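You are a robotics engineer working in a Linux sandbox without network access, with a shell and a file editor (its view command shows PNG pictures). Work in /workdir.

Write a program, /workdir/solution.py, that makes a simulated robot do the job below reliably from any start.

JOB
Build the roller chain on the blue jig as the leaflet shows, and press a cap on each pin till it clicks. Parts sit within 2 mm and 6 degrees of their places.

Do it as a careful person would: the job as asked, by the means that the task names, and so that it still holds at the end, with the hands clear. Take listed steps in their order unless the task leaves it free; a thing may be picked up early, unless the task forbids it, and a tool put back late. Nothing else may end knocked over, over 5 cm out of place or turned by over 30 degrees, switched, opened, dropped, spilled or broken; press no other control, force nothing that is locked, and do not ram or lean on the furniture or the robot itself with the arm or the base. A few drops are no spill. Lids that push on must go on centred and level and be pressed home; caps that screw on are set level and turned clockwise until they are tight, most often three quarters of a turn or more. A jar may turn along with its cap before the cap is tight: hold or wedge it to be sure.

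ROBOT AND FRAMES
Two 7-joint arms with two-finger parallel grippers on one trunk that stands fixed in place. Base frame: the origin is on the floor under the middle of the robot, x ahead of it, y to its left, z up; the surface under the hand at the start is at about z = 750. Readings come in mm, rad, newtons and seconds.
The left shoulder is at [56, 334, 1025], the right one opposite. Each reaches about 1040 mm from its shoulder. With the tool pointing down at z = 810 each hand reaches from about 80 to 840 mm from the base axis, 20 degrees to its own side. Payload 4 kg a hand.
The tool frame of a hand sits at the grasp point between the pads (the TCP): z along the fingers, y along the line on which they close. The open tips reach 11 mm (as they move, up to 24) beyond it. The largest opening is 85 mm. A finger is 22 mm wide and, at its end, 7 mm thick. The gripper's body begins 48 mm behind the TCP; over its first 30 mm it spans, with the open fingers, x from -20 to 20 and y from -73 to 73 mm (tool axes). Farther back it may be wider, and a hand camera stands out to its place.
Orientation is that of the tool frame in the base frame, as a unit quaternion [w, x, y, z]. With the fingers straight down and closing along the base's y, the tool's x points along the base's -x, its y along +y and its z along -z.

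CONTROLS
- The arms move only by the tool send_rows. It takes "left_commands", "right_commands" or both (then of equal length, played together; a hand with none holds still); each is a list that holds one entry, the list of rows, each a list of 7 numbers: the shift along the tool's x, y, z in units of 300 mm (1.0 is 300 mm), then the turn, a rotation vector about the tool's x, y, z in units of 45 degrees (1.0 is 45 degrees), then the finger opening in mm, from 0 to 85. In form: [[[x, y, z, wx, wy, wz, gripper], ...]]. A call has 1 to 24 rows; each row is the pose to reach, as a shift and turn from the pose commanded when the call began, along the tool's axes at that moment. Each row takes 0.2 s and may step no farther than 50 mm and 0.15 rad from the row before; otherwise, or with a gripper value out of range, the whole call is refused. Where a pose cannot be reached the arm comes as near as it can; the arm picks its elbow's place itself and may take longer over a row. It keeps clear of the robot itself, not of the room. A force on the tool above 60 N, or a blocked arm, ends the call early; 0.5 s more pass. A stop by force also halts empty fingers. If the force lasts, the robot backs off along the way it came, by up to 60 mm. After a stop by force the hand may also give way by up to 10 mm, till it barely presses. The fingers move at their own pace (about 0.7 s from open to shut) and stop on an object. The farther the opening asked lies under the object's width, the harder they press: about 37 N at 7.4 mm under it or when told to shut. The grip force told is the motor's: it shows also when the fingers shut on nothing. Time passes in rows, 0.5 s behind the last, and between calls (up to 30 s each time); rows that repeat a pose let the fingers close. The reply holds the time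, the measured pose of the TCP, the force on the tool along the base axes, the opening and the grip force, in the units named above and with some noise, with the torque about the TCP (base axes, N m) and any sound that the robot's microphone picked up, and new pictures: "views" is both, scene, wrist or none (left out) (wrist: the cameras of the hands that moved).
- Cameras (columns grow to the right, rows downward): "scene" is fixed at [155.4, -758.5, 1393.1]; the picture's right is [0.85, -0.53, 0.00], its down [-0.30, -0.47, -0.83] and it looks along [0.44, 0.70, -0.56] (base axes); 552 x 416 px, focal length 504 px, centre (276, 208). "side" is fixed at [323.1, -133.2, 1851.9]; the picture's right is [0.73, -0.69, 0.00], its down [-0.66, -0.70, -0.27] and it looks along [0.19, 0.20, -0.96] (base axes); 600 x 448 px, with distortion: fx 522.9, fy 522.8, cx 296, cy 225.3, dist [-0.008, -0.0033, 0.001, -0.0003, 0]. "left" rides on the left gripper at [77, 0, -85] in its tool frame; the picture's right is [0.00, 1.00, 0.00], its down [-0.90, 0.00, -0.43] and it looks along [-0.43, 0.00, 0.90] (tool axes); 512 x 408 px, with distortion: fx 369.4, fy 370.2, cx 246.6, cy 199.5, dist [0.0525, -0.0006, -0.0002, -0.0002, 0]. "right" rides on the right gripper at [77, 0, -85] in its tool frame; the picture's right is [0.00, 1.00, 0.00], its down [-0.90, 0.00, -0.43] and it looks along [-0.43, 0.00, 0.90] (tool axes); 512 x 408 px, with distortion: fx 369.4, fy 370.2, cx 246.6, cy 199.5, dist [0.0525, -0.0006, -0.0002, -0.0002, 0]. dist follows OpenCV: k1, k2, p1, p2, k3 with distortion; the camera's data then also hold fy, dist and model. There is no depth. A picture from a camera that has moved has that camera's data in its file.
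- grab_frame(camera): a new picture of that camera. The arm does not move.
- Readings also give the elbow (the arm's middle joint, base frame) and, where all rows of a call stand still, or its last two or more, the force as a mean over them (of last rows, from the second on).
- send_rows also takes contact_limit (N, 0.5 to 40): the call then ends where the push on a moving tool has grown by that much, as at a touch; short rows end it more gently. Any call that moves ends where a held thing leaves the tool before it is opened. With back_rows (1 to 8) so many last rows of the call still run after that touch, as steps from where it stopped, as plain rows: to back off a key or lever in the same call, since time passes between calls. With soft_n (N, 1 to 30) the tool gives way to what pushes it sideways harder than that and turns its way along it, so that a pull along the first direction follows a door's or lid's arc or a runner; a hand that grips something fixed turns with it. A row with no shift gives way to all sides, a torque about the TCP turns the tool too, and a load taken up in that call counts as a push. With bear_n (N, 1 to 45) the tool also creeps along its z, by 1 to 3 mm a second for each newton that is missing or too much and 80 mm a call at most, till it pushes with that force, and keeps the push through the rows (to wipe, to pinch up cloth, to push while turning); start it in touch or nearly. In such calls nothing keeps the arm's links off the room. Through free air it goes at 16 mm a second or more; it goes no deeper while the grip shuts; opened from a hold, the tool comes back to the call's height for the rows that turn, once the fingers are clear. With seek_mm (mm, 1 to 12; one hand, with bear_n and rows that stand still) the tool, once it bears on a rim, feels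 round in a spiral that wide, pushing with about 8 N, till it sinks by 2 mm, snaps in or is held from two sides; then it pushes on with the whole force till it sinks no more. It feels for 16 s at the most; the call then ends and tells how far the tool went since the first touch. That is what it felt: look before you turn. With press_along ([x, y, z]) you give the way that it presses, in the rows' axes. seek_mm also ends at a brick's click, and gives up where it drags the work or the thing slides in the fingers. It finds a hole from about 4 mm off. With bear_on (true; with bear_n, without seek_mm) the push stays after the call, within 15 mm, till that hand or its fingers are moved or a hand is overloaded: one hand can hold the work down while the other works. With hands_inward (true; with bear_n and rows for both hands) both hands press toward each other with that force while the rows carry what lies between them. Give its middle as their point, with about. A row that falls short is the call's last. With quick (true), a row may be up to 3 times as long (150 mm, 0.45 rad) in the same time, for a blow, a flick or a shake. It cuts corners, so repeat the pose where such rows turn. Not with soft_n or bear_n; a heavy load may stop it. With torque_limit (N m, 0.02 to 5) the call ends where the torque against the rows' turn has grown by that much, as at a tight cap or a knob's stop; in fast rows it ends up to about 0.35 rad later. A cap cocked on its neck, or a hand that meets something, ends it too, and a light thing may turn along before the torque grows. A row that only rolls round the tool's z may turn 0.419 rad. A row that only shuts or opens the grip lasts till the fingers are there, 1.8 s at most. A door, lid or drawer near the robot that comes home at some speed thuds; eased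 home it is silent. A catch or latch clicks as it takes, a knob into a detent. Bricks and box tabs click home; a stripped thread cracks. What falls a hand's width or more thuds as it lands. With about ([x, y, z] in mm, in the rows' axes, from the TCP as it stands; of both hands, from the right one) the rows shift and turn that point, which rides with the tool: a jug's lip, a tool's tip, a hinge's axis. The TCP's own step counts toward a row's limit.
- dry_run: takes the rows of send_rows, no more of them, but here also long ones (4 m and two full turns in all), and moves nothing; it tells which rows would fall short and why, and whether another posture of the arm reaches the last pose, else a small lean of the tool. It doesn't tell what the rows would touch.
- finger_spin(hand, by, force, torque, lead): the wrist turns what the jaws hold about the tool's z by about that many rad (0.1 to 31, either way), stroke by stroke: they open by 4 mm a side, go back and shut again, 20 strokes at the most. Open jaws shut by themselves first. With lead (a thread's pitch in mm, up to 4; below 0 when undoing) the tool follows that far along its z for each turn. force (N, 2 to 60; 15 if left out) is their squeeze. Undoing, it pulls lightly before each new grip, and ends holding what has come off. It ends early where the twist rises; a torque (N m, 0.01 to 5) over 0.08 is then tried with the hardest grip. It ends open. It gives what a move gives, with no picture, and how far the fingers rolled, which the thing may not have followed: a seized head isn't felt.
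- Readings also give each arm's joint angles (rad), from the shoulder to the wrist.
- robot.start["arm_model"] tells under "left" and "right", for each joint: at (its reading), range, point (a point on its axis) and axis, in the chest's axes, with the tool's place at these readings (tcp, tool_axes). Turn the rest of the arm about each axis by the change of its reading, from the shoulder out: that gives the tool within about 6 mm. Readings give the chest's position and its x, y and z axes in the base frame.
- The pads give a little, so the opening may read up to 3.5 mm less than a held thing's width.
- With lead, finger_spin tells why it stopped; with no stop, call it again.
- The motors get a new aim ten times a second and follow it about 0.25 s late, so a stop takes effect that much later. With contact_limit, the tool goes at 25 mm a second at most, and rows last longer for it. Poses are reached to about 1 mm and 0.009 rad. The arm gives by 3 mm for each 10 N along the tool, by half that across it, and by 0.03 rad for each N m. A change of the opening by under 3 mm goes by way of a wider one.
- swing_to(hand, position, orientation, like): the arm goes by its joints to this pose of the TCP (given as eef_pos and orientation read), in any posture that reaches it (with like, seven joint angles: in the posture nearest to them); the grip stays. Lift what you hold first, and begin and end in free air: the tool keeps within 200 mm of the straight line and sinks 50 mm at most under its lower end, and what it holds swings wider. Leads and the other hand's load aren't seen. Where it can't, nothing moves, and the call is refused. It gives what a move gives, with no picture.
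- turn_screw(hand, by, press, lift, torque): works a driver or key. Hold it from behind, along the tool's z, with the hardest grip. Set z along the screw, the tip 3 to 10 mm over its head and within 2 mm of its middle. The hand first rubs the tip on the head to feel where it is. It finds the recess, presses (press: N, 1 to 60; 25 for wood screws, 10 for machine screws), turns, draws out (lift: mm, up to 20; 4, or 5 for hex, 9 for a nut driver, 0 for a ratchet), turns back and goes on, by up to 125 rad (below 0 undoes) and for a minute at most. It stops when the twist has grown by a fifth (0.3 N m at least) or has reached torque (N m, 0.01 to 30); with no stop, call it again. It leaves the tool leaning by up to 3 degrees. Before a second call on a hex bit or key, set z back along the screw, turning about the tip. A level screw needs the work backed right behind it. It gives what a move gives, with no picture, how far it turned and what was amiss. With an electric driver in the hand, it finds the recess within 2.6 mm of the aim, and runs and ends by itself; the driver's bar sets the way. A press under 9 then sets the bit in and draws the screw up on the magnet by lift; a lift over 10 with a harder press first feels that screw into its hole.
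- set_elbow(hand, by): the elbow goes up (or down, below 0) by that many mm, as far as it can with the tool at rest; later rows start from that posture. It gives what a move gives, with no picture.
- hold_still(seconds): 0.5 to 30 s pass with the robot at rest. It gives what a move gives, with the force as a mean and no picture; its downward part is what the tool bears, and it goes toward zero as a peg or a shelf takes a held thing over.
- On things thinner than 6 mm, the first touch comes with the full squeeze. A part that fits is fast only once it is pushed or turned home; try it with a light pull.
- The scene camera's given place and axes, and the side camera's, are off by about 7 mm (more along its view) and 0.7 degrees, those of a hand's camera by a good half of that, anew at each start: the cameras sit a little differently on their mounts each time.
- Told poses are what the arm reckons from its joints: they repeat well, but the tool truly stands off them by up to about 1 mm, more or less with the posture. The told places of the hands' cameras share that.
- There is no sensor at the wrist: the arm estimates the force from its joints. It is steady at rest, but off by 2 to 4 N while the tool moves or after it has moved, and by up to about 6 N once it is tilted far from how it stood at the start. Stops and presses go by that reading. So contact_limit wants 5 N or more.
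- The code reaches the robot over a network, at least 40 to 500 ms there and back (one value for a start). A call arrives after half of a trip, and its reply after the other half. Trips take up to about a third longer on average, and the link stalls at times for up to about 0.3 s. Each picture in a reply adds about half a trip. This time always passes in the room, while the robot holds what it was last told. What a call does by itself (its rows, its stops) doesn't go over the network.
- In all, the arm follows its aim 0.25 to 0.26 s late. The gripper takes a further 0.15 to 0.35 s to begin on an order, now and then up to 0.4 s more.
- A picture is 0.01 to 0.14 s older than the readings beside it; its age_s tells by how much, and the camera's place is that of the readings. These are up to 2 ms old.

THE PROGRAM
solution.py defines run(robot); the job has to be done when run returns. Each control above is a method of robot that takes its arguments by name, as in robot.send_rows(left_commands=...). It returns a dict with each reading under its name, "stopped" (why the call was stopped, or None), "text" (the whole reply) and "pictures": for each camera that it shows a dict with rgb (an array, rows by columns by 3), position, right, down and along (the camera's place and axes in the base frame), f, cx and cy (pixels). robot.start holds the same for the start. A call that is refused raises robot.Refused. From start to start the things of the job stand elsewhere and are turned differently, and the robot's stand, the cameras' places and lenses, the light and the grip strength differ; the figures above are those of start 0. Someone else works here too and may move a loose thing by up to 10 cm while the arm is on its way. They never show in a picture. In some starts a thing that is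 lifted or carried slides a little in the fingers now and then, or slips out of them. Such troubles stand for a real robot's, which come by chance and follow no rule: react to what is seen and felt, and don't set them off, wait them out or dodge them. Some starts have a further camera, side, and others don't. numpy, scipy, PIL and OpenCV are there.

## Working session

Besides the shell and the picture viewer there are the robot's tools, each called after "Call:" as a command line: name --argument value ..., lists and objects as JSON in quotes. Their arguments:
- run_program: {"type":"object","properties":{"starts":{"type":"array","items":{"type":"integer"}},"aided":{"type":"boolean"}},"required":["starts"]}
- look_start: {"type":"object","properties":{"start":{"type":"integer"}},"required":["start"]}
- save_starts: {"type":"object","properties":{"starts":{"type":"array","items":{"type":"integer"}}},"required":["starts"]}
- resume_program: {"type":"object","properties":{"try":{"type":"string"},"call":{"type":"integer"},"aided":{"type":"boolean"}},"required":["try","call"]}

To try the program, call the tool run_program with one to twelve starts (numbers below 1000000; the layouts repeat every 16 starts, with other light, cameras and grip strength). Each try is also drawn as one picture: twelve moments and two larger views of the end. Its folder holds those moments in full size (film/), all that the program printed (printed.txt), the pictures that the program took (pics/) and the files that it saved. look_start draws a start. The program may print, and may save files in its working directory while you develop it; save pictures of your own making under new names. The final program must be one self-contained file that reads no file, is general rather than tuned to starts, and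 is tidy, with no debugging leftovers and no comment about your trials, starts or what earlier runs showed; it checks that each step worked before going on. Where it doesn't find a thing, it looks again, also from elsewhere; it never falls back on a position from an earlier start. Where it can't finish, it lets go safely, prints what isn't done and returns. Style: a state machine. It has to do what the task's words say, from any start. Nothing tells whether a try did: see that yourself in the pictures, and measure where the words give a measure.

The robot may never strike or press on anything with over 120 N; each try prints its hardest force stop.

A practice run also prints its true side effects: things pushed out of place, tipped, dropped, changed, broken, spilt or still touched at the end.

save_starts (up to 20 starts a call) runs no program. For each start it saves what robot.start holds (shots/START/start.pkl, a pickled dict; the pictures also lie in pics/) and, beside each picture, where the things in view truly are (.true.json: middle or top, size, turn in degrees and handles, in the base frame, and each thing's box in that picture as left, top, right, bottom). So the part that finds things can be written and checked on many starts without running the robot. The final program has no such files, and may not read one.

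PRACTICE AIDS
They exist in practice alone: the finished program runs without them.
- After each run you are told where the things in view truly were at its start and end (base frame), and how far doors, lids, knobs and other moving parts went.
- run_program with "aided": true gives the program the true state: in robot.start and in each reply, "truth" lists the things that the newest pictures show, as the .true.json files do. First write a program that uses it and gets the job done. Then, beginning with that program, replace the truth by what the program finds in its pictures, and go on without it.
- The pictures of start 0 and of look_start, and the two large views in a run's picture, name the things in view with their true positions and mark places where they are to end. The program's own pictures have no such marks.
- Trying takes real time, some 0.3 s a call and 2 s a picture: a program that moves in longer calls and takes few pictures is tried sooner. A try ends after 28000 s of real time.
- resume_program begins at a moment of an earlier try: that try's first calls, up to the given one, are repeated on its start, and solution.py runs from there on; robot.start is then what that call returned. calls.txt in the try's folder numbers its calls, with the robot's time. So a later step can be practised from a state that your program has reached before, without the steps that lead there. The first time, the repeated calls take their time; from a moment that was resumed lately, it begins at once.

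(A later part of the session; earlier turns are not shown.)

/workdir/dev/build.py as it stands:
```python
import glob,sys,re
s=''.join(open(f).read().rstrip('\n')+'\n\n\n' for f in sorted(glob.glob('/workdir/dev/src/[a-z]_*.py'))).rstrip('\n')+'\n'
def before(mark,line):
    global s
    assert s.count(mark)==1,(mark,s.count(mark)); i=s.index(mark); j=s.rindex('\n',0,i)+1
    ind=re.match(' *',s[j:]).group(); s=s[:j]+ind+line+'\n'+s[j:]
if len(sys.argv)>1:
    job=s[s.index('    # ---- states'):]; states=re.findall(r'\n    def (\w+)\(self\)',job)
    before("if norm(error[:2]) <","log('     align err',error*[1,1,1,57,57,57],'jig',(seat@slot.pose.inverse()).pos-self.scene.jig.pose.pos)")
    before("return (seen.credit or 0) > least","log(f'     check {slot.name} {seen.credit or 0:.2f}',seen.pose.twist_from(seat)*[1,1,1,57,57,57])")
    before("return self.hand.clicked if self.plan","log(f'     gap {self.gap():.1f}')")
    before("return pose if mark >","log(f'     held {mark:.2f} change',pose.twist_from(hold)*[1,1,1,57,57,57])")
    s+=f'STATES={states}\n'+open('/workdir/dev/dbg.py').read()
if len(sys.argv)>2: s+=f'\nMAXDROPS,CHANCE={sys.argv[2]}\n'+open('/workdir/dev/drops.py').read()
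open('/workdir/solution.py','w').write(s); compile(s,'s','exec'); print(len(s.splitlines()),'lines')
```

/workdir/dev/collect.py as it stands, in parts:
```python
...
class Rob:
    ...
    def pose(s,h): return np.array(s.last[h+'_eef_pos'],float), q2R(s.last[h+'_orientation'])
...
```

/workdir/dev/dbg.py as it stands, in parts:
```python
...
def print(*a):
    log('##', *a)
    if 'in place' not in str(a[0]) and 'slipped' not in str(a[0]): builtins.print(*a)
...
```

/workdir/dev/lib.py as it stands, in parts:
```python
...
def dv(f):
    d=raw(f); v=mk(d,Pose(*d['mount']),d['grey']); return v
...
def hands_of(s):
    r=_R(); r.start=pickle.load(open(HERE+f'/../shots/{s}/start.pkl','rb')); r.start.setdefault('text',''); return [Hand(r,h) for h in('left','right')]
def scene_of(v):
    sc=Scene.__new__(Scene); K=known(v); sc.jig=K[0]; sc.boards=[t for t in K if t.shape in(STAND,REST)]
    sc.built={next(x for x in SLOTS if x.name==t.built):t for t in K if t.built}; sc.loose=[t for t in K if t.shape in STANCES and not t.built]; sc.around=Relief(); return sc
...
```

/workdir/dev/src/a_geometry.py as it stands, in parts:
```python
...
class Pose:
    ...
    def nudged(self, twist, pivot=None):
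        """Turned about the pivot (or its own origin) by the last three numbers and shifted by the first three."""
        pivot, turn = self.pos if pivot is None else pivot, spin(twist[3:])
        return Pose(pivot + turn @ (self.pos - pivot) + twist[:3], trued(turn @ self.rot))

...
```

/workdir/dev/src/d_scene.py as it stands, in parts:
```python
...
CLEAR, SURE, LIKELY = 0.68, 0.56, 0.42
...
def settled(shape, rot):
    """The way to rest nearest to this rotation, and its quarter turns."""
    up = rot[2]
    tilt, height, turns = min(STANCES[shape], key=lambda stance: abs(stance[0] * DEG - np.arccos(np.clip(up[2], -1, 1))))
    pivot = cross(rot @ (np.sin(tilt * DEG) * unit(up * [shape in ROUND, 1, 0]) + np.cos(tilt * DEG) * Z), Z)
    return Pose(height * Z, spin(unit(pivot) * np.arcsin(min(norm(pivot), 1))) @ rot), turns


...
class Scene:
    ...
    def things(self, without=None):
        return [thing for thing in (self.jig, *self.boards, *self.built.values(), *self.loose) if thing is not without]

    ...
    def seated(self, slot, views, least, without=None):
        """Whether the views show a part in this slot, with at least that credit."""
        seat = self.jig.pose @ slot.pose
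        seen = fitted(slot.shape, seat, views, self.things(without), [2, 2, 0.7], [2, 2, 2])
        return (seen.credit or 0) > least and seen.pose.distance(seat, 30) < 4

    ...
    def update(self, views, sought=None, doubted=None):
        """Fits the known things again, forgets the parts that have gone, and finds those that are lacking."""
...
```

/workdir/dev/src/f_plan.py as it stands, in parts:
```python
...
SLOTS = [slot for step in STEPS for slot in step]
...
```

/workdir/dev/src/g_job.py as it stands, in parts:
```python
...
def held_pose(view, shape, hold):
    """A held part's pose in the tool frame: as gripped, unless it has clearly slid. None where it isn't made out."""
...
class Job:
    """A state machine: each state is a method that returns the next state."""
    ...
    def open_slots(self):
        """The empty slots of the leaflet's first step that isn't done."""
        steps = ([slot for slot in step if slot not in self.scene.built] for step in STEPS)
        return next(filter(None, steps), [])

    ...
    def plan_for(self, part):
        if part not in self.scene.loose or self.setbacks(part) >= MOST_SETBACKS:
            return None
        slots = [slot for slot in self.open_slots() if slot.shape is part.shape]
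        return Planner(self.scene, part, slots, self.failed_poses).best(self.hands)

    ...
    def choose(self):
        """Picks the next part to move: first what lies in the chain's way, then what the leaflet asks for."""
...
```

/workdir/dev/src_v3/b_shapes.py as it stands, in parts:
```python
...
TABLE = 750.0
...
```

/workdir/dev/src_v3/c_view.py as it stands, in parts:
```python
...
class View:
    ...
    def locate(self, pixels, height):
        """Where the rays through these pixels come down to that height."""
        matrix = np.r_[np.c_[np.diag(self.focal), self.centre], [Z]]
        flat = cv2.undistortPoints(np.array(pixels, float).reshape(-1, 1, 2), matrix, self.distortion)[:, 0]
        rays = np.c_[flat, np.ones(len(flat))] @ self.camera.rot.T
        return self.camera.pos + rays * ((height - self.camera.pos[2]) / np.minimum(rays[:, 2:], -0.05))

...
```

```bash
cd /workdir/dev; cat src/e_hand.py src/f_plan.py
```

```text
# ---------------------------------------------------------------- moving a hand

UPPER_ARM, FOREARM, WRIST_TO_TCP = 420.8, 314.4, 310.0
OPEN = 85


class Dropped(Exception):
    """The held part has left the fingers."""


class Blocked(Exception):
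    """The hand did not get to where it was sent."""


def paced(poses, step):
    """Poses along the line through the given ones, each within a row's reach of the one before."""
    twists = [after.twist_from(before) for before, after in zip(poses, poses[1:])]
    lengths = np.cumsum([0] + [max(norm(twist[:3]) / step, norm(twist[3:]) / 0.125, 1e-6) for twist in twists])
    marks = np.interp(np.linspace(0, lengths[-1], int(np.ceil(lengths[-1])) + 1)[1:], lengths, range(len(poses)))
    legs = np.minimum(marks.astype(int), len(twists) - 1)
    return [poses[leg].nudged((mark - leg) * twists[leg]) for mark, leg in zip(marks, legs)]


class Hand:
    def __init__(self, robot, name):
        self.robot, self.name, self.side = robot, name, 1 if name == "left" else -1
        first, second = robot.start["arm_model"][name]["point"][:2]
        self.shoulder = np.add(robot.start["chest position"], [first[0], first[1], second[2]])
        self.grip, self.held_width, self.clicked = OPEN, None, False
        self.read(robot.start)
        picture = robot.start["pictures"][name]
        axes = Rotation.from_matrix(np.transpose([picture["right"], picture["down"], picture["along"]])).as_matrix()
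        self.mount, self.grey = self.pose.inverse() @ Pose(picture["position"], axes), np.ones(3)
        self.home = Pose([400, 470 * self.side, 1040], tool_rot(self.side * 120 * DEG))

    def read(self, reply):
        w, x, y, z = reply[f"{self.name}_orientation"]
        self.pose = Pose(reply[f"{self.name}_eef_pos"], Rotation.from_quat([x, y, z, w]).as_matrix())
        self.opening = max(reply[f"{self.name}_opening"], 0)
        self.joints, self.elbow = reply[f"{self.name}_joint angles"], reply[f"{self.name}_elbow"]
        self.stopped = reply["stopped"]
        if self.held_width and (self.opening < self.held_width - 6 or "left the tool" in (self.stopped or "")):
            self.held_width = None
            raise Dropped

    def call(self, control, **arguments):
        """Uses one of the robot's controls, and listens for a cap's click."""
        try:
            reply = control(**arguments)
        except self.robot.Refused as refusal:
            raise Blocked from refusal
        self.clicked |= any(line.startswith("heard") and ("snap" in line or "click" in line)
                            for line in reply["text"].splitlines())
        return reply

    def wrist(self, tool):
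        return tool.pos - WRIST_TO_TCP * tool.rot[:, 2] - self.shoulder

    def posture(self, tool):
        """With the elbow up: the elbow's place, and the angles of the three wrist joints."""
        wrist = self.wrist(tool)
        way = unit(wrist)
        along = (UPPER_ARM ** 2 - FOREARM ** 2 + wrist @ wrist) / (2 * norm(wrist))
        elbow = along * way + np.sqrt(max(UPPER_ARM ** 2 - along ** 2, 1)) * unit(Z - way * way[2])
        forearm = unit(wrist - elbow)
        hinge, bend = cross(elbow, forearm), cross(forearm, tool.rot[:, 2])
        return elbow + self.shoulder, (np.arctan2(cross(hinge, bend) @ forearm, hinge @ bend),
                                       np.arccos(forearm @ tool.rot[:, 2]),
                                       self.side * np.arctan2(-bend @ tool.rot[:, 0], -bend @ tool.rot[:, 1]))

    def strain(self, tool):
        """How awkward the pose is for this arm; infinite where it can't be reached."""
        wrist, lean = self.wrist(tool), np.arccos(np.clip(-tool.rot[2, 2], -1, 1))
        span, from_other_shoulder = norm(wrist), norm(wrist + 2 * self.shoulder * Y)
        if not 340 < span < 705 or from_other_shoulder < 250 or lean > 74 * DEG:
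            return np.inf
        twist, bend, roll = self.posture(tool)[1]
        if abs(twist) > 2.1 or not 0.3 < bend < 1.85 or abs(roll) > 2.4:
            return np.inf
        return (lean / (15 * DEG)) ** 2 + (max(span - 640, 0) / 35) ** 2 + (roll / 1.8) ** 4 + (twist / 1.5) ** 2

    def send(self, poses, **options):
        """Moves through the poses, and tells whether the hand was stopped on the way."""
        for first in range(0, len(poses), 24):
            steps = [self.pose.inverse() @ pose for pose in poses[first:first + 24]]
            rows = [np.r_[step.pos / 300, rotvec_of(step.rot) / (45 * DEG), self.grip].tolist() for step in steps]
            self.read(self.call(self.robot.send_rows, **{f"{self.name}_commands": [rows]}, **options))
            if self.stopped or first + 24 < len(poses) and self.misses(poses[first + 23], 4):
                return True
        return False

    def misses(self, goal, tolerance):
        twist = goal.twist_from(self.pose)
        return norm(twist[:3]) > tolerance or norm(twist[3:]) > tolerance / 200

    def move(self, goal, step=20, **options):
        return self.send(paced([self.pose, goal], step), **options)

    def rise(self, height):
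        goal = self.pose.raised(height)
        self.move(goal)
        if self.pose.pos[2] < goal.pos[2] - 3:
            self.move(goal)

    def lower(self, goal, force=7):
        """Moves slowly, as far as the first touch."""
        return self.move(goal, 5, contact_limit=force)

    def press(self, force, shift=None, **options):
        """Bears down with that force, standing still or moving by the shift."""
        poses = [self.pose] * 2 if shift is None else paced([self.pose, Pose(shift) @ self.pose], 2.6)
        self.send(poses, bear_n=force, press_along=(-Z @ self.pose.rot).tolist(), **options)

    def open(self, width):
        self.held_width = None
        if width != self.grip:
            self.grip = width
            self.send([self.pose])

    def view(self):
        return View(self.call(self.robot.grab_frame, camera=self.name)["pictures"][self.name],
                    self.pose, self.opening, self.mount, self.grey)

    def renewed(self, view):
        """An earlier view of this hand's camera, with the present calibration."""
        return View(view.picture, view.tool, view.opening, self.mount, self.grey)

    def route(self, goal):
        """The way to the goal, within reach, turning in the direction that the last joint allows."""
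        start = tool_angles(self.pose.rot)
        turn = wrap(tool_angles(goal.rot) - start)
        swing = np.subtract(*(np.arctan2(wrist[1], wrist[0]) for wrist in map(self.wrist, (goal, self.pose))))
        roll = self.joints[6] - self.side * (turn[0] - swing)
        turn[0] -= self.side * 2 * np.pi * round((self.posture(goal)[1][2] - roll) / (2 * np.pi))
        poses = []
        for share in np.linspace(0, 1, 41):
            yaw, *tilts = start + share * turn
            upright = 1 - min(abs(turn[0]) / 2, 1) * np.sin(np.pi * share)
            pose = Pose(self.pose.pos + share * (goal.pos - self.pose.pos), tool_rot(yaw, *np.multiply(tilts, upright)))
            wrist = self.wrist(pose)
            pose.pos[:2] -= unit(wrist[:2]) * max(norm(wrist) - 712, 0) * np.sin(np.pi * share) ** 0.2
            poses.append(pose)
        return poses

    def travel(self, goal, room, load=np.zeros((0, 3))):
        """Goes up, across and down to the goal, with hand and load (points in the tool frame) clear of all things."""
        for _ in range(3):
            sag = self.posture(self.pose)[0][2] - self.elbow[2]
            if sag > 70:
                self.read(self.call(self.robot.set_elbow, hand=self.name, by=float(sag)))
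            route = self.route(goal)
            cruise = max(pose.pos[2] + room.lack_in_passing(pose, self.opening, load) for pose in route)
            across = [pose.raised(max(cruise - pose.pos[2], 0)) for pose in route]
            step = 30 if self.held_width else 44
            legs = [leg for leg in ([self.pose, across[0]], across, [across[-1], goal])
                    if leg[0].distance(leg[-1], 100) > 0.5]
            self.send([pose for leg in legs for pose in paced(leg, step)])
            if not self.misses(goal, 6):
                return
        raise Blocked


# ---------------------------------------------------------------- planning grips and places

def wire(pieces, step):
    """Points about a step apart on the lines between the corners of each piece."""
    points = np.concatenate([np.linspace(a, b, int(norm(np.subtract(a, b)) / step) + 2)
                             for piece in pieces for a, b in combinations(piece, 2)])
    return points[np.unique((points / [step / 1.5, step / 1.5, step / 3]).round(), axis=0, return_index=True)[1]]


@lru_cache(maxsize=None)
def finger_points(opening):
    pieces = finger_solids(opening).pieces
    return np.r_[np.concatenate(pieces), wire(pieces[:4], 4), wire(pieces[4:], 9)]


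# The gripper's body, the camera and the wrist, in the tool frame.
BODY_POINTS = wire([box((-20, 20), (-40, 40), (-48, -78)), box((50, 108), (-24, 24), (-74, -118)),
                    disc(0, -78, -170, 45), disc(0, -170, -330, 55)], 18)


class Room:
    """The free space over the table."""

    def __init__(self, relief):
        self.relief, self.near, self.far = relief, relief.widened(2), relief.widened(9)

    @staticmethod
    def sunk(relief, points):
        return (relief.at(points) - points[:, 2]).max()

    def lack(self, tool, openings):
        """How far the tool has to rise to stand clear, with the fingers at each of these openings."""
        fingers = np.concatenate([finger_points(round(opening)) for opening in openings])
        return max(self.sunk(self.near, tool(fingers)) + 0.7, self.sunk(self.far, tool(BODY_POINTS)) + 8, 0)

    def lack_in_passing(self, tool, opening, load):
        points = tool(np.r_[finger_points(round(opening / 5) * 5), BODY_POINTS, load])
        return max(self.sunk(self.far, points) + 18, TABLE + 35 - points[:, 2].min())

    def cleared(self, tool):
        """The pose, raised till the open hand passes over all things."""
        return tool.raised(max(self.lack_in_passing(tool, OPEN, [Z]), 0))

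    @cached_property
    def space(self):
        """For each spot of the table, how far away the nearest thing is."""
        return Relief(cv2.distanceTransform((self.relief.heights < TABLE + 1).astype(np.uint8), cv2.DIST_L2, 3))

    def free_spots(self):
        """Places on the table, in reach of both hands, that are far from all things."""
        spots = np.array(box(range(380, 661, 20), range(-200, 201, 20), [TABLE]))
        space = self.space.at(spots)
        merit = np.minimum(space, 80) - 0.1 * np.linalg.norm(spots - [470, 0, TABLE], axis=1)
        chosen = []
        for k in np.argsort(-merit):
            if space[k] > 55 and all(norm(spots[k] - spot) > 70 for spot in chosen):
                chosen.append(spots[k])
        return chosen[:8]

    def viewpoint(self, hand, spot, distance, yaws):
        """The least awkward pose from which the hand's camera sees the spot ahead of the fingers, or None."""
        aim = hand.mount([0, -0.12 * distance, distance])
        rots = [tool_rot(yaw * DEG, lean * DEG) for yaw in yaws for lean in (0, -12, -24, -36, 12, 24)]
        poses = [(pose, self.cleared(pose)) for pose in (Pose(spot - rot @ aim, rot) for rot in rots)]
        cost, pose = min(((hand.strain(clear) + norm(clear.pos - pose.pos) / 5, clear) for pose, clear in poses),
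                         key=itemgetter(0))
        return pose if cost < 30 else None


class Slot:
    """A part's place in the jig's frame, and how far above that place it first meets a spike or a pin."""

    def __init__(self, name, shape, x, z, entry):
        self.name, self.shape, self.pose, self.entry = name, shape, Pose([x, 0, z]), entry


STEPS = [[Slot(f"pin {k + 1}", PIN, x, 24, SPIKE_HEIGHT) for k, x in enumerate(SPIKES)],
         [Slot(f"lower plate {k + 1}", PLATE, x, 6, 44) for k, x in enumerate((-PITCH, PITCH))],
         [Slot(f"roller link {k + 1}", LINK, x, 23.4, 40) for k, x in enumerate((-2 * PITCH, 0, 2 * PITCH))],
         [Slot(f"upper plate {k + 1}", PLATE, x, 41, 9) for k, x in enumerate((-PITCH, PITCH))],
         [Slot(f"cap {k + 1}", CAP, x, 49, 4) for k, x in enumerate(SPIKES)]]
SLOTS = [slot for step in STEPS for slot in step]

# Where a part is gripped (along its z), how wide it is there, and how far the tips go past that point at best and least.
Grip = namedtuple("Grip", "z width bite least_bite")
GRIPS = {PIN: Grip(6, 12, 12, 2), CAP: Grip(0, 19, 4, 0), PLATE: Grip(0, 20, 4, 0), LINK: Grip(0, 20, 11, 1)}
LENGTH = 76
HOOK_TILT = 32 * DEG
YAWS = [spin(yaw * DEG * Z) for yaw in range(0, 360, 15)]
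LEANS = (0, -8, 8, -16, 16, -24, 24, -32, 32, -40, -48, -58, -66)


def closings(part):
    """The directions along which the fingers may close on the part, each with the part's width there."""
    x, y, z = part.pose.rot.T
    width = GRIPS[part.shape].width
    if part.shape in ROUND:
        level = unit(cross(Z, z)) if abs(z[2]) < 0.999 else x
        ways = [spin(angle * DEG * z) @ level for angle in range(0, 360, 15)]
        ends = [(z, part.shape.height), (-z, part.shape.height)]
        return [(way, span) for way, span in [*product(ways, [width]), *ends] if abs(way[2]) < 0.15]
    if part.shape is LINK and abs(y[2]) > 0.8:
        return [(x, LENGTH), (-x, LENGTH)]
    return [(y, width), (-y, width)] if abs(y[2]) < 0.4 else []


def hooks(way, up):
    """Tilts of the shut tool that dip one corner of its tips into a face, leaning more or less toward the way."""
    onto_face = spin(unit(cross(Z, up)) * np.arccos(min(up[2], 1)))
    for swing, x, y in product(DEG * np.array([0, -40, 40, -70, 70]), (-1, 1), (-1, 1)):
        ahead = spin(swing * Z) @ way
        upright = tool_rot(np.arctan2(ahead[1], ahead[0]) - np.arctan2(y, -x))
        yield swing, onto_face @ spin(HOOK_TILT * cross(Z, ahead)) @ upright, np.array([9 * x, 7 * y, tip_reach(0)])


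# A way to move a part: the tool's poses at both ends, the opening to come with, and the slot (None: the table).
# With an opening of 0, the part is not gripped but dragged.
Plan = namedtuple("Plan", "cost hand part pick width opening put slot")
NO_PLAN = Plan(200, *[None] * 7)
EASY_COST, DRAG_COST = 6, 12


class Planner:
    """Finds the best way to bring one part to a slot, or else to a better place or stance on the table."""

    def __init__(self, scene, part, slots, failed):
        self.scene, self.part, self.slots, self.failed = scene, part, slots, failed
        self.room, self.grip = scene.room(part), GRIPS[part.shape]
        self.spots, self.turns = self.room.free_spots(), settled(part.shape, part.pose.rot)[1]

    def effort(self, hand, tool, lift):
        """A cost for bringing the tool to this pose from above, and more where it has failed before."""
        repeats = sum(norm(tool.pos - pose.pos) < 15 and tool.distance(pose, 60) < 15 for pose in self.failed)
        return max(hand.strain(tool), hand.strain(tool.raised(lift))) + 8 * repeats

    def looseness(self, hold, width):
        """A cost for holding the part off the middle of the pads."""
        x, _, z = hold(self.grip.z * Z)
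        short = (self.grip.bite - tip_reach(width) + z) / (self.grip.bite - self.grip.least_bite)
        return 3 * max(short, 0) ** 2 + (x / 6) ** 2 if short <= 1 and abs(x) < 9 else np.inf

    def picks(self, hands):
        for (way, width), lean in product(closings(self.part), LEANS):
            down = spin(-lean * DEG * way) @ unit(way * way[2] - Z)
            middle = self.part.pose(self.grip.z * Z * (width == self.grip.width))
            tool = Pose(middle - (tip_reach(width) - self.grip.bite) * down, np.c_[cross(way, down), way, down])
            for hand in hands:
                yield self.effort(hand, tool, 45), hand, tool, width

    def targets(self, rot, closing):
        """Poses that the part, gripped in this rotation, may be put down in: cost, pose and slot."""
        for slot in self.slots if self.turns == 0 else ():
            for yaw in YAWS[::1 if self.part.shape in ROUND else 12]:
                yield 0, self.scene.jig.pose @ slot.pose @ Pose(rot=yaw), slot
        for angle in (0, 90, -90) if self.turns else (0,):
            rest, turns = settled(self.part.shape, spin(angle * DEG * closing) @ rot)
            if turns <= self.turns:
                cost = 8 * bool(self.slots) + 60 * (turns == self.turns > 0)
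                for (rank, spot), yaw in product(enumerate(self.spots), YAWS):
                    askew = turns == 1 and abs((yaw @ rest.rot)[1, 2]) < 0.9
                    yield cost + 0.5 * rank + 12 * askew, Pose(spot, yaw) @ rest, None

    def puts(self, hand, tool, hold, width, limit):
        """The ways to put the held part down that cost less than the limit, cheapest first."""
        options, grip_pose = [], hold.inverse()
        for cost, target, slot in self.targets(tool.rot @ hold.rot, tool.rot[:, 1]):
            put = target @ grip_pose
            if cost < limit and (slot is None or put.rot[2, 2] < -0.83):
                cost += self.effort(hand, put, slot.entry + 25 if slot else 25)
                options.append((cost + 0.05 * abs(put.rot - tool.rot).sum(), target, put, slot))
        for cost, target, put, slot in sorted((option for option in options if option[0] < limit), key=itemgetter(0)):
            yield cost, target, put.raised(self.room.lack(put, (width, min(width + 12, OPEN)))), slot

    def catches(self, way):
        """Where a finger's corner can catch the part to pull it that way: the spot, the way out, the trailing end."""
        pose, shape = self.part.pose, self.part.shape
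        up = pose.rot[:, 2] * np.sign(pose.rot[2, 2])
        if shape not in ROUND and up[2] > 0.55:
            return [(pose(x * X) + (shape.height / 2 - 2) * up + 1.5 * way, up, pose(-x * X)) for x in ENDS]
        top = np.r_[pose.pos[:2], pose(shape.solids.corners)[:, 2].max() - 5]
        return [(top - 7 * way, Z, top - PITCH * way)]

    def towed(self, spot, tail, shifts):
        """The part's points at each shift of the spot, with its other end trailing behind."""
        body, heading = self.part.pose(wire(self.part.shape.solids.pieces, 6)) - spot, (spot - tail) * [1, 1, 0]
        for shift in shifts:
            now = unit((spot + shift - tail) * [1, 1, 0])
            tail = spot + shift - norm(heading) * now
            yield Pose(spot + shift, spin(np.arctan2(cross(heading, now)[2], heading @ now) * Z))(body)

    def pulls(self):
        """The ways to pull the part into the open: cost, spot, way out and shifts."""
        for yaw in YAWS:
            shifts = np.outer(np.arange(0, 91, 6), yaw @ X)
            for spot, up, tail in self.catches(yaw @ X):
                bodies = list(self.towed(spot, tail, shifts))
                jams = np.array([np.clip(self.room.relief.at(body) - body[:, 2] - 1.5, 0, 6).mean() for body in bodies])
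                for last in (5, 10, 15):
                    if self.scene.in_the_open(bodies[last]).all():
                        repeats = sum(norm((spot + shifts[last] - pose.pos)[:2]) < 30 for pose in self.failed)
                        waist = np.linalg.norm(bodies[last] - bodies[last].mean(0), axis=1) < 15
                        crowding = np.clip(17 - self.room.space.at(bodies[last][waist]).min(), 0, 6)
                        cost = 0.2 * last + 3 * np.maximum(jams[:last + 1] - jams[0], 0).sum() + 2 * crowding
                        yield DRAG_COST + cost + 8 * repeats, spot, up, shifts[:last + 1]

    def best_drag(self, hands):
        best = NO_PLAN
        for cost, spot, up, shifts in sorted(self.pulls(), key=itemgetter(0))[:30]:
            for swing, rot, corner in hooks(unit(shifts[-1]), up) if cost < best.cost else ():
                path = [Pose(spot + shift - rot @ corner, rot) for shift in shifts]
                for hand in hands:
                    total = cost + 3 * swing ** 2 + max(hand.strain(path[0]), hand.strain(path[-1])) / 2
                    if total < best.cost:
                        total += 4 * self.room.lack(path[0], [0]) + 2 * max(self.room.lack(tool, [0]) for tool in path[1::2])
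                    if total < best.cost:
                        best = Plan(total, hand, self.part, path[0], 0, 0, path[-1], None)
        return best

    def best(self, hands):
        plan = self.best_grip(hands)
        if plan.cost > DRAG_COST and (self.part.shape is PLATE or plan is NO_PLAN):
            plan = min(plan, self.best_drag(hands), key=itemgetter(0))
        return plan if plan.hand else None

    def best_grip(self, hands):
        best, hopeless = NO_PLAN, set()
        for cost, hand, tool, width in sorted(self.picks(hands), key=itemgetter(0)):
            if cost >= best.cost:
                break
            for margin, tightness in ((16, 0), (9, 2)):
                openings = (width, min(width + margin / 2, OPEN), min(width + margin, OPEN))
                pick = tool.raised(self.room.lack(tool, openings))
                hold = pick.inverse() @ self.part.pose
                so_far = cost + tightness + self.looseness(hold, width)
                kind = hand, *hold.pos.round(), *hold.rot[:, 2].round(2), width, self.part.shape in ROUND or hold.rot[1].sum() > 0
                if so_far >= best.cost or (kind, round(so_far)) in hopeless:
                    continue
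                hopeless.update((kind, dearer) for dearer in range(round(so_far), 200))
                for put_cost, target, put, slot in self.puts(hand, pick, hold, width, best.cost - so_far):
                    hold = put.inverse() @ target
                    total = cost + tightness + put_cost + self.looseness(hold, width)
                    pick = self.part.pose @ hold.inverse()
                    if total < best.cost and self.room.lack(pick, openings) < 0.3:
                        best = Plan(total, hand, self.part, pick, width, openings[-1], put, slot)
                    if cost + put_cost > best.cost - 0.3:
                        break
        return best
```

```bash
cd /workdir/dev; export OMP_NUM_THREADS=1 OPENBLAS_NUM_THREADS=1; nproc; cat t10.py | head -50; cat drops.py; cat dbg.py
```

```text
1
from lib import *
from multiprocessing import Pool
def one(s):
    V=views(s,'*survey'); t0=time.time()
    sc=Scene(Thing(JIG,CAL(s)['jig']),V); t1=time.time(); sc.update(V)
    T={(t.shape.name,tuple(t.pose.pos)):t for v in V for t in true_things(v.d)}; T=list(T.values())
    out=f"{s} t {t1-t0:.1f} {time.time()-t1:.1f} "+str([(b.shape.name[:5],b.pose.pos[:2].round(1).tolist(),round(max(Outline(v,b).agreement() for v in V),2)) for b in sc.boards])+'\n'
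    by={}
    for t in sc.loose:
        m=[u for u in T if u.shape is t.shape and norm(u.pose.pos-t.pose.pos)<8]
        if m: T.remove(m[0]); by.setdefault(t.shape.name,[]).append(f"{t.credit:.2f}/{norm(m[0].pose.pos-t.pose.pos):.0f}"+(f"T{np.degrees(np.arccos(t.pose.rot[2,2])):.0f}" if t.pose.rot[2,2]<.999 else ''))
        else: out+=f"   FALSE {t.shape.name} {t.pose.pos.round()} {t.credit:.2f} tilt {np.degrees(np.arccos(t.pose.rot[2,2])):.0f}\n"
    for u in T: out+=f"   MISS {u.shape.name} {u.pose.pos}\n"
    h=sc.around.with_things(sc.things()).heights[::-4,::-4]
    return out+'   '+' '.join(k+' '+' '.join(v) for k,v in by.items()),cv2.applyColorMap(np.clip(np.sqrt(h-750)*15,0,255).astype(np.uint8),cv2.COLORMAP_TURBO)[...,::-1]
if __name__=='__main__':
    cv2.setNumThreads(1)
    R=Pool(2).map(one,list(map(int,sys.argv[1:])) or [s for s in range(16) if s!=10],1)
    for o,_ in R: print(o)
    sheet([i for _,i in R],4,"b")


# ==== development only: practice drops
_carry = Job.carry
_RNG, _DROPS = [None], [0]
def _dropping(s):
    hand, P = s.hand, s.plan
    rng = _RNG[0] = _RNG[0] or np.random.default_rng(int(hand.robot.start['pictures']['left']['rgb'].sum()))
    if _DROPS[0] < MAXDROPS and rng.random() < CHANCE[P.part.shape.name]:
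        _DROPS[0] += 1; s.statename = 'carry'
        load, room = s.hold(wire(P.part.shape.solids.pieces, 10)), s.room()
        route = hand.route(P.put); cruise = max(p.pos[2] + room.lack_in_passing(p, hand.opening, load) for p in route)
        k = int(40 * rng.random() ** 1.3); mid = route[k]
        hand.travel(mid.raised(cruise - mid.pos[2]), room, load)
        log('PRACTICE DROP', P.part.shape.name, k, (hand.pose @ s.hold).pos)
        hand.open(min(P.width + 16, OPEN)); hand.open(0)
        raise Dropped
    return _carry(s)
Job.carry = _dropping


# ==== development only
import builtins, pickle, time, traceback
np.set_printoptions(suppress=True, precision=1, linewidth=250)
_N = [0]
def log(*a):
    with open('log.txt', 'a') as f: builtins.print(*a, file=f)
def print(*a):
    log('##', *a)
    if 'in place' not in str(a[0]) and 'slipped' not in str(a[0]): builtins.print(*a)
def fp(p): return f"{p.pos} {(tool_angles(p.rot) / DEG).round()}"
def ft(t): return f"{t.shape.name}{t.pose.pos.round()}t{np.degrees(np.arccos(np.clip(t.pose.rot[2, 2], -1, 1))):.0f}c{t.credit or 0:.2f}"
_JOB = [None]
class Spy:
    def __init__(s, r): s.r = r; s.start = r.start; s.Refused = r.Refused
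    def __getattr__(s, n):
        f = getattr(s.r, n)
        def g(**k):
            L = f(**k); _N[0] += 1
            if n == 'grab_frame':
                J = _JOB[0]; H = J.hands[k['camera'] == 'right']; d = dict(L['pictures'][H.name])
                d.update({'cam': H.name, H.name + '_pose': (H.pose.pos, H.pose.rot), H.name + '_opening': H.opening, 'truth': L.get('truth'), 'mount': (H.mount.pos, H.mount.rot), 'grey': H.grey, 'state': J.statename,
                          'hold': J.hold and (J.hold.pos, J.hold.rot), 'shape': J.plan and J.plan.part.shape.name, 'slot': J.plan and J.plan.slot and J.plan.slot.name,
                          'things': J.scene and [(t.shape.name, t.pose.pos, t.pose.rot, t.credit, next((x.name for x, u in J.scene.built.items() if u is t), None)) for t in J.scene.things()]})
                pickle.dump(d, open(f'{_N[0]:03d}_{J.statename}.pkl', 'wb')); log(f'  {_N[0]} pic')
                return L
            h = k.get('hand') or ('left' if 'left_commands' in k else 'right'); w, x, y, z = L[h + '_orientation']
            extra = ' | '.join(l[:170] for l in L['text'].split('\n') if not l.startswith(('t:', 'left_', 'right_', 'chest', 'left joints', 'right joints', 'truth', 'stopped in row')))
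            st = L['stopped'] and ('CONTACT' if 'force on the tool changed' in L['stopped'] else L['stopped'][:150])
            log(f"  {_N[0]} t{L['t']:.0f} {n[:4]} {h[0]} {fp(Pose(L[h + '_eef_pos'], Rotation.from_quat([x, y, z, w]).as_matrix()))} op{L[h + '_opening']} F{np.round(L[h + '_contact_force']).astype(int)}", ' '.join(f'{a[:4]}{b}' for a, b in k.items() if 'comm' not in a and a not in ('hand', 'press_along')), st or '', extra)
            return L
        return g
def _wrap(name):
    f = getattr(Job, name)
    def g(s):
        s.statename = name; P = s.plan
        log(name.upper(), (f"{ft(P.part)} {P.hand.name[0]} pick {fp(P.pick)} put {fp(P.put)} {P.slot and P.slot.name} cost {P.cost:.1f}{'' if P.opening else ' DRAG'}" if name in ('look', 'grasp', 'drag') else ''))
        return f(s)
    setattr(Job, name, g)
for _n in STATES: _wrap(_n)
_upd = Scene.update
def _update(s, *a, **k):
    old = list(s.loose); t0 = time.process_time(); _upd(s, *a, **k)
    log(f"     update {time.process_time() - t0:.1f}s", *['-' + ft(t) for t in old if t not in s.loose], *['+' + ft(t) for t in s.loose if t not in old])
Scene.update = _update
def run(robot):
    J = _JOB[0] = Job(Spy(robot)); J.statename = 'init'
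    try: J.run()
    except Exception: log(traceback.format_exc()); builtins.print(traceback.format_exc()[-600:])
    import resource; log('END', time.process_time(), resource.getrusage(resource.RUSAGE_SELF).ru_maxrss // 1024, 'MB')
```

```bash
cd /workdir/dev; export OMP_NUM_THREADS=1 OPENBLAS_NUM_THREADS=1; time python3 t10.py 2>&1 | cut -c1-220 | grep -v '^[0-9]* t ' ; cat ev.py; cat ed.py; cat lib.py
```

```text
   link 0.64/1 0.63/1 0.60/1 cap 0.82/1 0.81/1 0.80/1 0.78/1 plate 0.70/1 0.68/1 0.58/0 0.48/1 pin 0.69/0 0.69/1 0.59/1 0.58/1
   link 0.65/1 0.59/1 0.57/1 cap 0.76/1 0.72/1 0.70/1 0.69/1 plate 0.59/1 0.59/1 0.57/1 0.49/1 pin 0.61/0 0.60/2T94 0.54/1 0.53/1
   link 0.68/0 0.66/0 0.63/0 cap 0.81/1 0.79/1 0.79/1 0.76/1 plate 0.66/1 0.66/0 0.62/1 0.59/1 pin 0.71/0 0.67/1 0.57/1 0.56/1
   link 0.66/0 0.61/1 0.61/0 cap 0.79/1 0.78/1 0.75/0 0.75/1 plate 0.70/0 0.70/0 0.68/1 0.54/0 pin 0.62/1 0.56/0 0.51/0 0.44/0
   link 0.66/0 0.64/1 0.59/1 cap 0.82/0 0.82/0 0.81/1 0.80/0 plate 0.72/1 0.68/1 0.66/1 0.65/1 pin 0.68/0 0.54/1 0.54/1 0.49/1
   link 0.70/1 0.63/1 0.62/0 cap 0.84/1 0.79/1 0.78/1 0.76/1 plate 0.67/0 0.66/1 0.65/1 0.63/1 pin 0.71/1 0.62/0 0.60/0 0.57/0
   link 0.65/1 0.61/1 0.57/2 cap 0.84/1 0.83/1 0.82/1 0.81/1 plate 0.67/1 0.62/0 0.51/1 0.50/0 pin 0.61/1 0.59/1 0.53/0 0.52/1
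   link 0.69/1 0.68/1 0.65/1 cap 0.85/1 0.82/1 0.82/1 0.81/1 plate 0.72/0 0.67/1 0.65/1 0.63/1 pin 0.74/0 0.62/0 0.62/1 0.60/0
   link 0.71/1 0.67/2 0.58/1 cap 0.85/1 0.83/1 0.83/2 0.83/2 plate 0.73/2 0.68/1 0.66/1 0.58/2 pin 0.69/2 0.66/1 0.61/1 0.56/1
   link 0.76/0 0.72/1 0.70/0 cap 0.86/0 0.84/0 0.84/1 0.82/1 plate 0.71/0 0.71/1 0.70/1 0.54/0 pin 0.67/1 0.62/1 0.62/1 0.60/1
   link 0.68/2 0.68/1 0.62/1 cap 0.82/1 0.81/1 0.80/1 0.80/0 plate 0.74/0 0.70/0 0.70/1 0.69/1 pin 0.73/1 0.63/1 0.62/1 0.61/1
   link 0.67/1 0.62/1 0.58/1 cap 0.76/1 0.75/2 0.73/1 0.72/1 plate 0.57/0 0.56/1 0.52/2 0.44/1 pin 0.64/0 0.57/1 0.52/1 0.51/1
   link 0.66/1 0.64/1 0.62/1 cap 0.82/1 0.80/0 0.79/1 0.78/0 plate 0.69/0 0.68/0 0.67/1 0.67/1 pin 0.68/1 0.67/1 0.60/0 0.52/1
   link 0.63/2 0.62/1 0.61/2 cap 0.84/1 0.84/1 0.84/1 0.84/1 plate 0.62/1 0.61/1 0.52/1 0.50/0 pin 0.65/1 0.61/2 0.60/1 0.55/1
   link 0.71/1 0.70/0 0.68/1 cap 0.83/1 0.83/1 0.83/1 0.82/1 plate 0.71/1 0.71/1 0.67/1 0.67/1 pin 0.72/1 0.72/1 0.68/0 0.57/1
"""compact event log with the truth after each update: ev.py RUN [from to]"""
import sys,re,glob,pickle,numpy as np
run=sys.argv[1]; L=open(f'/workdir/runs/{run}/log.txt').read().split('\n'); a,b=(map(int,sys.argv[2:4]) if len(sys.argv)>2 else (0,1e9))
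NM={'pin':'chain pin','plate':'outer plate','link':'roller link','cap':'retaining cap'}; pic=0; shape=None; pos=None; line=''; last=None
def flush():
    global line
    if line and not re.fullmatch(r'\d+ LOOK \S+ \S+ c\S+( \d+u)?( G[\d.]+)? ok',line): print(line[:int(sys.argv[4]) if len(sys.argv)>4 else 330])
    line=''
def sq(s): return re.sub(r'\[ *(.*?) *\]',lambda m:'['+','.join(x.rstrip('.') for x in m.group(1).split())+']',s)
st=''
for i,l in enumerate(L):
    m=re.match(r'  (\d+) pic',l)
    if m: pic=int(m.group(1))
    if re.match('[A-Z_]+ ',l): st=l.split()[0]
    if not a<=pic<=b: continue
    if l.startswith('LOOK'):
        flush(); m=re.match(r'LOOK (\w+)\[(.*?)\](\S+) (\w) pick .* cost (.*)',l); shape=m.group(1); pos=np.array(m.group(2).split(),float); line=f"{pic} LOOK {shape}{sq('['+m.group(2)+']')}{m.group(3)} {m.group(4)} c{m.group(5)}"
    elif l.startswith('PRACTICE'): line+=' DROP'+l.split()[3]; pos=np.array(re.search(r'\[(.*)\]',l).group(1).split(),float)
    elif l.startswith('DRAG'):
        p=[np.array(x.split(),float) for x in re.findall(r'(?:pick|put) \[(.*?)\]',l)]; line+=f' DRAG{sq(str((p[1]-p[0])[:2].round()))}'
    elif st=='GRASP' and ' op' in l and L[i+1].startswith('CARRY'): line+=' G'+re.search(r'op([\d.]+)',l).group(1)
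    elif st=='GRASP' and L[i+1].startswith(('LOOK','CHOOSE')): line+=' MISSGRIP'
    elif l.startswith(('SET_DOWN','PUT_ASIDE','PUSH','UNBLOCK','SEARCH','FINISH','Traceback')) or l.startswith('LOSE') and 'DROP' not in line: line+=' '+l.split()[0]
    elif 'seek' in l: line+=' seek'
    elif l.startswith('## ') and 'in place' in l: line+=' ok'
    elif l.startswith('END'): line+=' '+l
    elif l.startswith('     update') and pos is not None:
        ch=sq(re.sub(r'     update \S+','',l)).strip(); t=float(l.split()[1][:-1]); line+=f' {pic}u'+(f'({t:.0f}s)' if t>15 else '')
        if ch:
            d=pickle.load(open(glob.glob(f'/workdir/runs/{run}/{pic:03d}_*.pkl')[0],'rb')); T=[t for t in d['truth'] or [] if t['name']==NM[shape]]
            m=re.search(r'\+'+shape+r'\[(.*?)\]',ch); q=np.array(m.group(1).split(','),float) if m else pos
            t=min(T,key=lambda t:np.linalg.norm(t['centre']-q)) if T else None; tt=t and f"T{sq(str(np.array(t['centre'])))}y{t['yaw']:.0f}t{t['tilt']}"
            line+=' '+ch+(f' {tt}' if tt!=last else ''); last=tt
flush()
import re
def sub(p,a,b):
    p='/workdir/dev/src/'+p; s=open(p).read(); assert s.count(a)==1,(p,s.count(a),a[:80]); open(p,'w').write(s.replace(a,b))
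def between(p,a,b,new):
    """replace from marker a up to (not including) marker b"""
    p='/workdir/dev/src/'+p; s=open(p).read(); i=s.index(a); j=s.index(b,i+1) if b else len(s); open(p,'w').write(s[:i]+new+s[j:])
import glob,pickle,sys,os,time,json
HERE=os.path.dirname(os.path.abspath(__file__))
for _f in sorted(glob.glob(HERE+'/src/[a-z]_*.py')): exec(compile(open(_f).read(),_f,'exec'))
from PIL import Image
np.set_printoptions(suppress=True,precision=2,linewidth=200)
def rundir(s): return glob.glob(HERE+f'/../runs/00[67]_start{s}')[0]
def told(d):
    u,_,vt=np.linalg.svd(np.array([d['right'],d['down'],d['along']],float).T); return Pose(d['position'],u@vt)
def raw(f):
    d=pickle.load(open(f,'rb')); d['file']=f; d['tool']=Pose(*d[d['cam']+'_pose']); d['op']=d[d['cam']+'_opening']; return d
def mk(d,mount,grey=(1,1,1)):
    v=View(d,d['tool'],max(d['op'],0),mount,grey); v.d=d; return v
def CAL(s): return {h:(m if h.startswith('g') else Pose(*m)) for h,m in pickle.load(open(HERE+'/cal.pk','rb'))[s].items()}
def views(s,pat='*',dirs=None):
    c=CAL(s); return [mk(d,c[d['cam']],c['g'+d['cam']]) for D in (dirs or [rundir(s)]) for d in map(raw,sorted(glob.glob(D+f'/{pat}.pkl')))]
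KIND={'chain pin':PIN,'roller link':LINK,'retaining cap':CAP,'outer plate':PLATE}
def draw(v,things,S=2,others=(),fingers=False,box=None,gamma=.7):
    im=cv2.resize((255*(v.rgb/255.)**gamma).astype(np.uint8),None,fx=S,fy=S,interpolation=cv2.INTER_CUBIC)
    for t in things:
        for a in (Outline(v,t,[*things,*others]).pixels+.5)*S-.5: cv2.circle(im,(int(a[0]*8),int(a[1]*8)),9,(0,255,0),-1,cv2.LINE_AA,3)
    if fingers:
        for p in v.fingers.pieces: cv2.polylines(im,[cv2.convexHull(((v.project(v.tool(p))+.5)*S).astype(np.int32))],True,(255,255,0),1)
    if box:
        c=np.clip((v.project(things[0].pose.pos)*S).astype(int),box,[im.shape[1]-box,im.shape[0]-box]); im=im[c[1]-box:c[1]+box,c[0]-box:c[0]+box]
    return im
def sheet(ims,cols,name='a'):
    h=max(i.shape[0] for i in ims); w=max(i.shape[1] for i in ims); W=np.zeros((h*((len(ims)+cols-1)//cols),w*cols,3),np.uint8)
    for k,i in enumerate(ims): W[k//cols*h:k//cols*h+i.shape[0],k%cols*w:k%cols*w+i.shape[1]]=i
    Image.fromarray(W).save(HERE+f'/../pics/{name}.png')
def true_things(d):
    out=[]
    for t in d['truth'] or []:
        if t['name'] in KIND:
            sh=KIND[t['name']]; p=np.array(t['centre'],float); T=Thing(sh,Pose(p,spin(t['yaw']*DEG*Z))); T.tilt=t['tilt']; T.raw=t
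            if sh is LINK and not t['tilt'] and p[2]==765: T.pose.pos[2]=765.3
            out.append(T)
    return out
def dv(f):
    d=raw(f); v=mk(d,Pose(*d['mount']),d['grey']); return v
SH={s.name:s for s in (PIN,CAP,PLATE,LINK,JIG,STAND,REST)}
def known(v):
    out=[]
    for n,p,r,c,b in v.d['things'] or []:
        t=Thing(SH[n],Pose(p,r)); t.credit=c; t.built=b; out.append(t)
    return out
def heldthing(v): return Thing(SH[v.d['shape']],v.tool@Pose(*v.d['hold']))
def pk(run,n): return dv(glob.glob(HERE+f'/../runs/{run}/{n:03d}_*.pkl')[0])
class _R: pass
def hands_of(s):
    r=_R(); r.start=pickle.load(open(HERE+f'/../shots/{s}/start.pkl','rb')); r.start.setdefault('text',''); return [Hand(r,h) for h in('left','right')]
def scene_of(v):
    sc=Scene.__new__(Scene); K=known(v); sc.jig=K[0]; sc.boards=[t for t in K if t.shape in(STAND,REST)]
    sc.built={next(x for x in SLOTS if x.name==t.built):t for t in K if t.built}; sc.loose=[t for t in K if t.shape in STANCES and not t.built]; sc.around=Relief(); return sc
def ft(t): return f"{t.shape.name}{t.pose.pos.round()}y{np.degrees(np.arctan2(t.pose.rot[1,0],t.pose.rot[0,0])):.0f}t{np.degrees(np.arccos(np.clip(t.pose.rot[2, 2], -1, 1))):.0f}c{t.credit or 0:.2f}"
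def fpl(p): return p and f"{'grip' if p.opening else 'DRAG'} {p.hand.name[0]} c{p.cost:.0f} {(tool_angles(p.pick.rot)/DEG).round()} {p.slot.name if p.slot else (p.put.pos-p.pick.pos).round()}"
def survey_of(run):
    """survey views of a run with the calibrated mounts, and the jig"""
    late={}
    for f in sorted(glob.glob(HERE+f'/../runs/{run}/*_look.pkl')):
        d=raw(f); late.setdefault(d['cam'],(Pose(*d['mount']),d['grey'],d['things']))
        if len(late)==2: break
    V=[mk(d,*late[d['cam']][:2]) for d in map(raw,sorted(glob.glob(HERE+f'/../runs/{run}/*_survey.pkl')))]
    j=late['left'][2][0]; return V,Thing(JIG,Pose(j[1],j[2])),late
real	2m10.822s
user	4m3.685s
sys	0m1.272s
```

```bash
cd /workdir/dev; export OMP_NUM_THREADS=1 OPENBLAS_NUM_THREADS=1; env -u OMP_NUM_THREADS nproc; df -h /workdir | tail -1; free -g | head -2; cat > fuzz.py <<'EOF'
from lib import *
import traceback, warnings
warnings.simplefilter('error')
cv2.setNumThreads(1)
rng=np.random.default_rng(int(sys.argv[1])); T0=time.time()
files=[f for f in glob.glob('/workdir/runs/0[12][089]_start*/*.pkl') if 'survey' not in f and 'calibrate' not in f and os.path.basename(f)[0].isdigit()]
n=0
while time.time()-T0<float(sys.argv[2]):
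    f=files[rng.integers(len(files))]; n+=1; stage='load'; t0=time.time()
    try:
        v=dv(f); sc=scene_of(v); H=hands_of(int(rng.integers(16)))
        if not sc.loose: continue
        J=Job.__new__(Job); J.scene,J.hands,J.failed_poses,J.trouble_spots=sc,H,[],[]
        for p in sc.loose:
            if rng.random()<.3:
                rot=Rotation.random(random_state=rng).as_matrix()
                if rng.random()<.6: rot=settled(p.shape,rot)[0].rot
                near=sc.things()[rng.integers(len(sc.things()))].pose.pos if rng.random()<.6 else v.locate(v.centre,TABLE)[0]
                p.pose=Pose([*(near[:2]+rng.normal(0,30,2)),TABLE-(p.shape.solids.corners@rot[2]).min()+rng.choice([0,0,0,12])],rot)
        p=sc.loose[rng.integers(len(sc.loose))]
        stage='plan'
        if J.open_slots():
            J.plan_for(p); J.tries=0; J.plan=None; stage='choose'; J.choose()
        stage='update'
        sc.update([v] if rng.random()<.9 else [],p.shape,p if rng.random()<.5 else None)
        stage='held'
        if v.d['hold']: held_pose(v,p.shape,Pose(*v.d['hold'])@Pose().nudged(rng.normal(0,1,6)*[5,5,5,.3,.3,.3]))
        stage='seated'
        sc.seated(SLOTS[rng.integers(15)],[v],LIKELY)
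        if time.time()-t0>60: print('SLOW',f,round(time.time()-t0),flush=True)
    except Exception:
        print(n,stage,f,traceback.format_exc()[-500:],flush=True)
print('done',n)
EOF
nohup python3 fuzz.py 1 2400 > fuzz1.txt 2>&1 &
python3 build.py dev "12,dict(plate=.35,pin=.45,link=.3,cap=.5)"; sleep 60; cat fuzz1.txt | tail -20
```

```text
2
/dev/vda        252G  7.6G   74G  10% /
               total        used        free      shared  buff/cache   available
Mem:               3           0           3           0           0           3
1837 lines
Exception ignored in: <_io.FileIO name='/workdir/runs/019_start2/174_look.pkl' mode='rb' closefd=True>
Traceback (most recent call last):
  File "/workdir/dev/lib.py", line 10, in raw
    d=pickle.load(open(f,'rb')); d['file']=f; d['tool']=Pose(*d[d['cam']+'_pose']); d['op']=d[d['cam']+'_opening']; return d
ResourceWarning: unclosed file <_io.BufferedReader name='/workdir/runs/019_start2/174_look.pkl'>
Exception ignored in: <_io.FileIO name='/workdir/dev/../shots/1/start.pkl' mode='rb' closefd=True>
Traceback (most recent call last):
  File "/workdir/dev/lib.py", line 50, in hands_of
    r=_R(); r.start=pickle.load(open(HERE+f'/../shots/{s}/start.pkl','rb')); r.start.setdefault('text',''); return [Hand(r,h) for h in('left','right')]
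ResourceWarning: unclosed file <_io.BufferedReader name='/workdir/dev/../shots/1/start.pkl'>
Exception ignored in: <_io.FileIO name='/workdir/runs/018_start9/203_trace.pkl' mode='rb' closefd=True>
Traceback (most recent call last):
  File "/workdir/dev/lib.py", line 10, in raw
    d=pickle.load(open(f,'rb')); d['file']=f; d['tool']=Pose(*d[d['cam']+'_pose']); d['op']=d[d['cam']+'_opening']; return d
ResourceWarning: unclosed file <_io.BufferedReader name='/workdir/runs/018_start9/203_trace.pkl'>
Exception ignored in: <_io.FileIO name='/workdir/dev/../shots/2/start.pkl' mode='rb' closefd=True>
Traceback (most recent call last):
  File "/workdir/dev/lib.py", line 50, in hands_of
    r=_R(); r.start=pickle.load(open(HERE+f'/../shots/{s}/start.pkl','rb')); r.start.setdefault('text',''); return [Hand(r,h) for h in('left','right')]
ResourceWarning: unclosed file <_io.BufferedReader name='/workdir/dev/../shots/2/start.pkl'>
```

```bash
cd /workdir/dev; export OMP_NUM_THREADS=1 OPENBLAS_NUM_THREADS=1; pkill -f fuzz.py; sed -i "s/warnings.simplefilter('error')/warnings.simplefilter('error',RuntimeWarning)/" fuzz.py; nohup nice -n 19 python3 fuzz.py 1 3000 > fuzz1.txt 2>&1 &
sleep 1
```

```text
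(no output)
```

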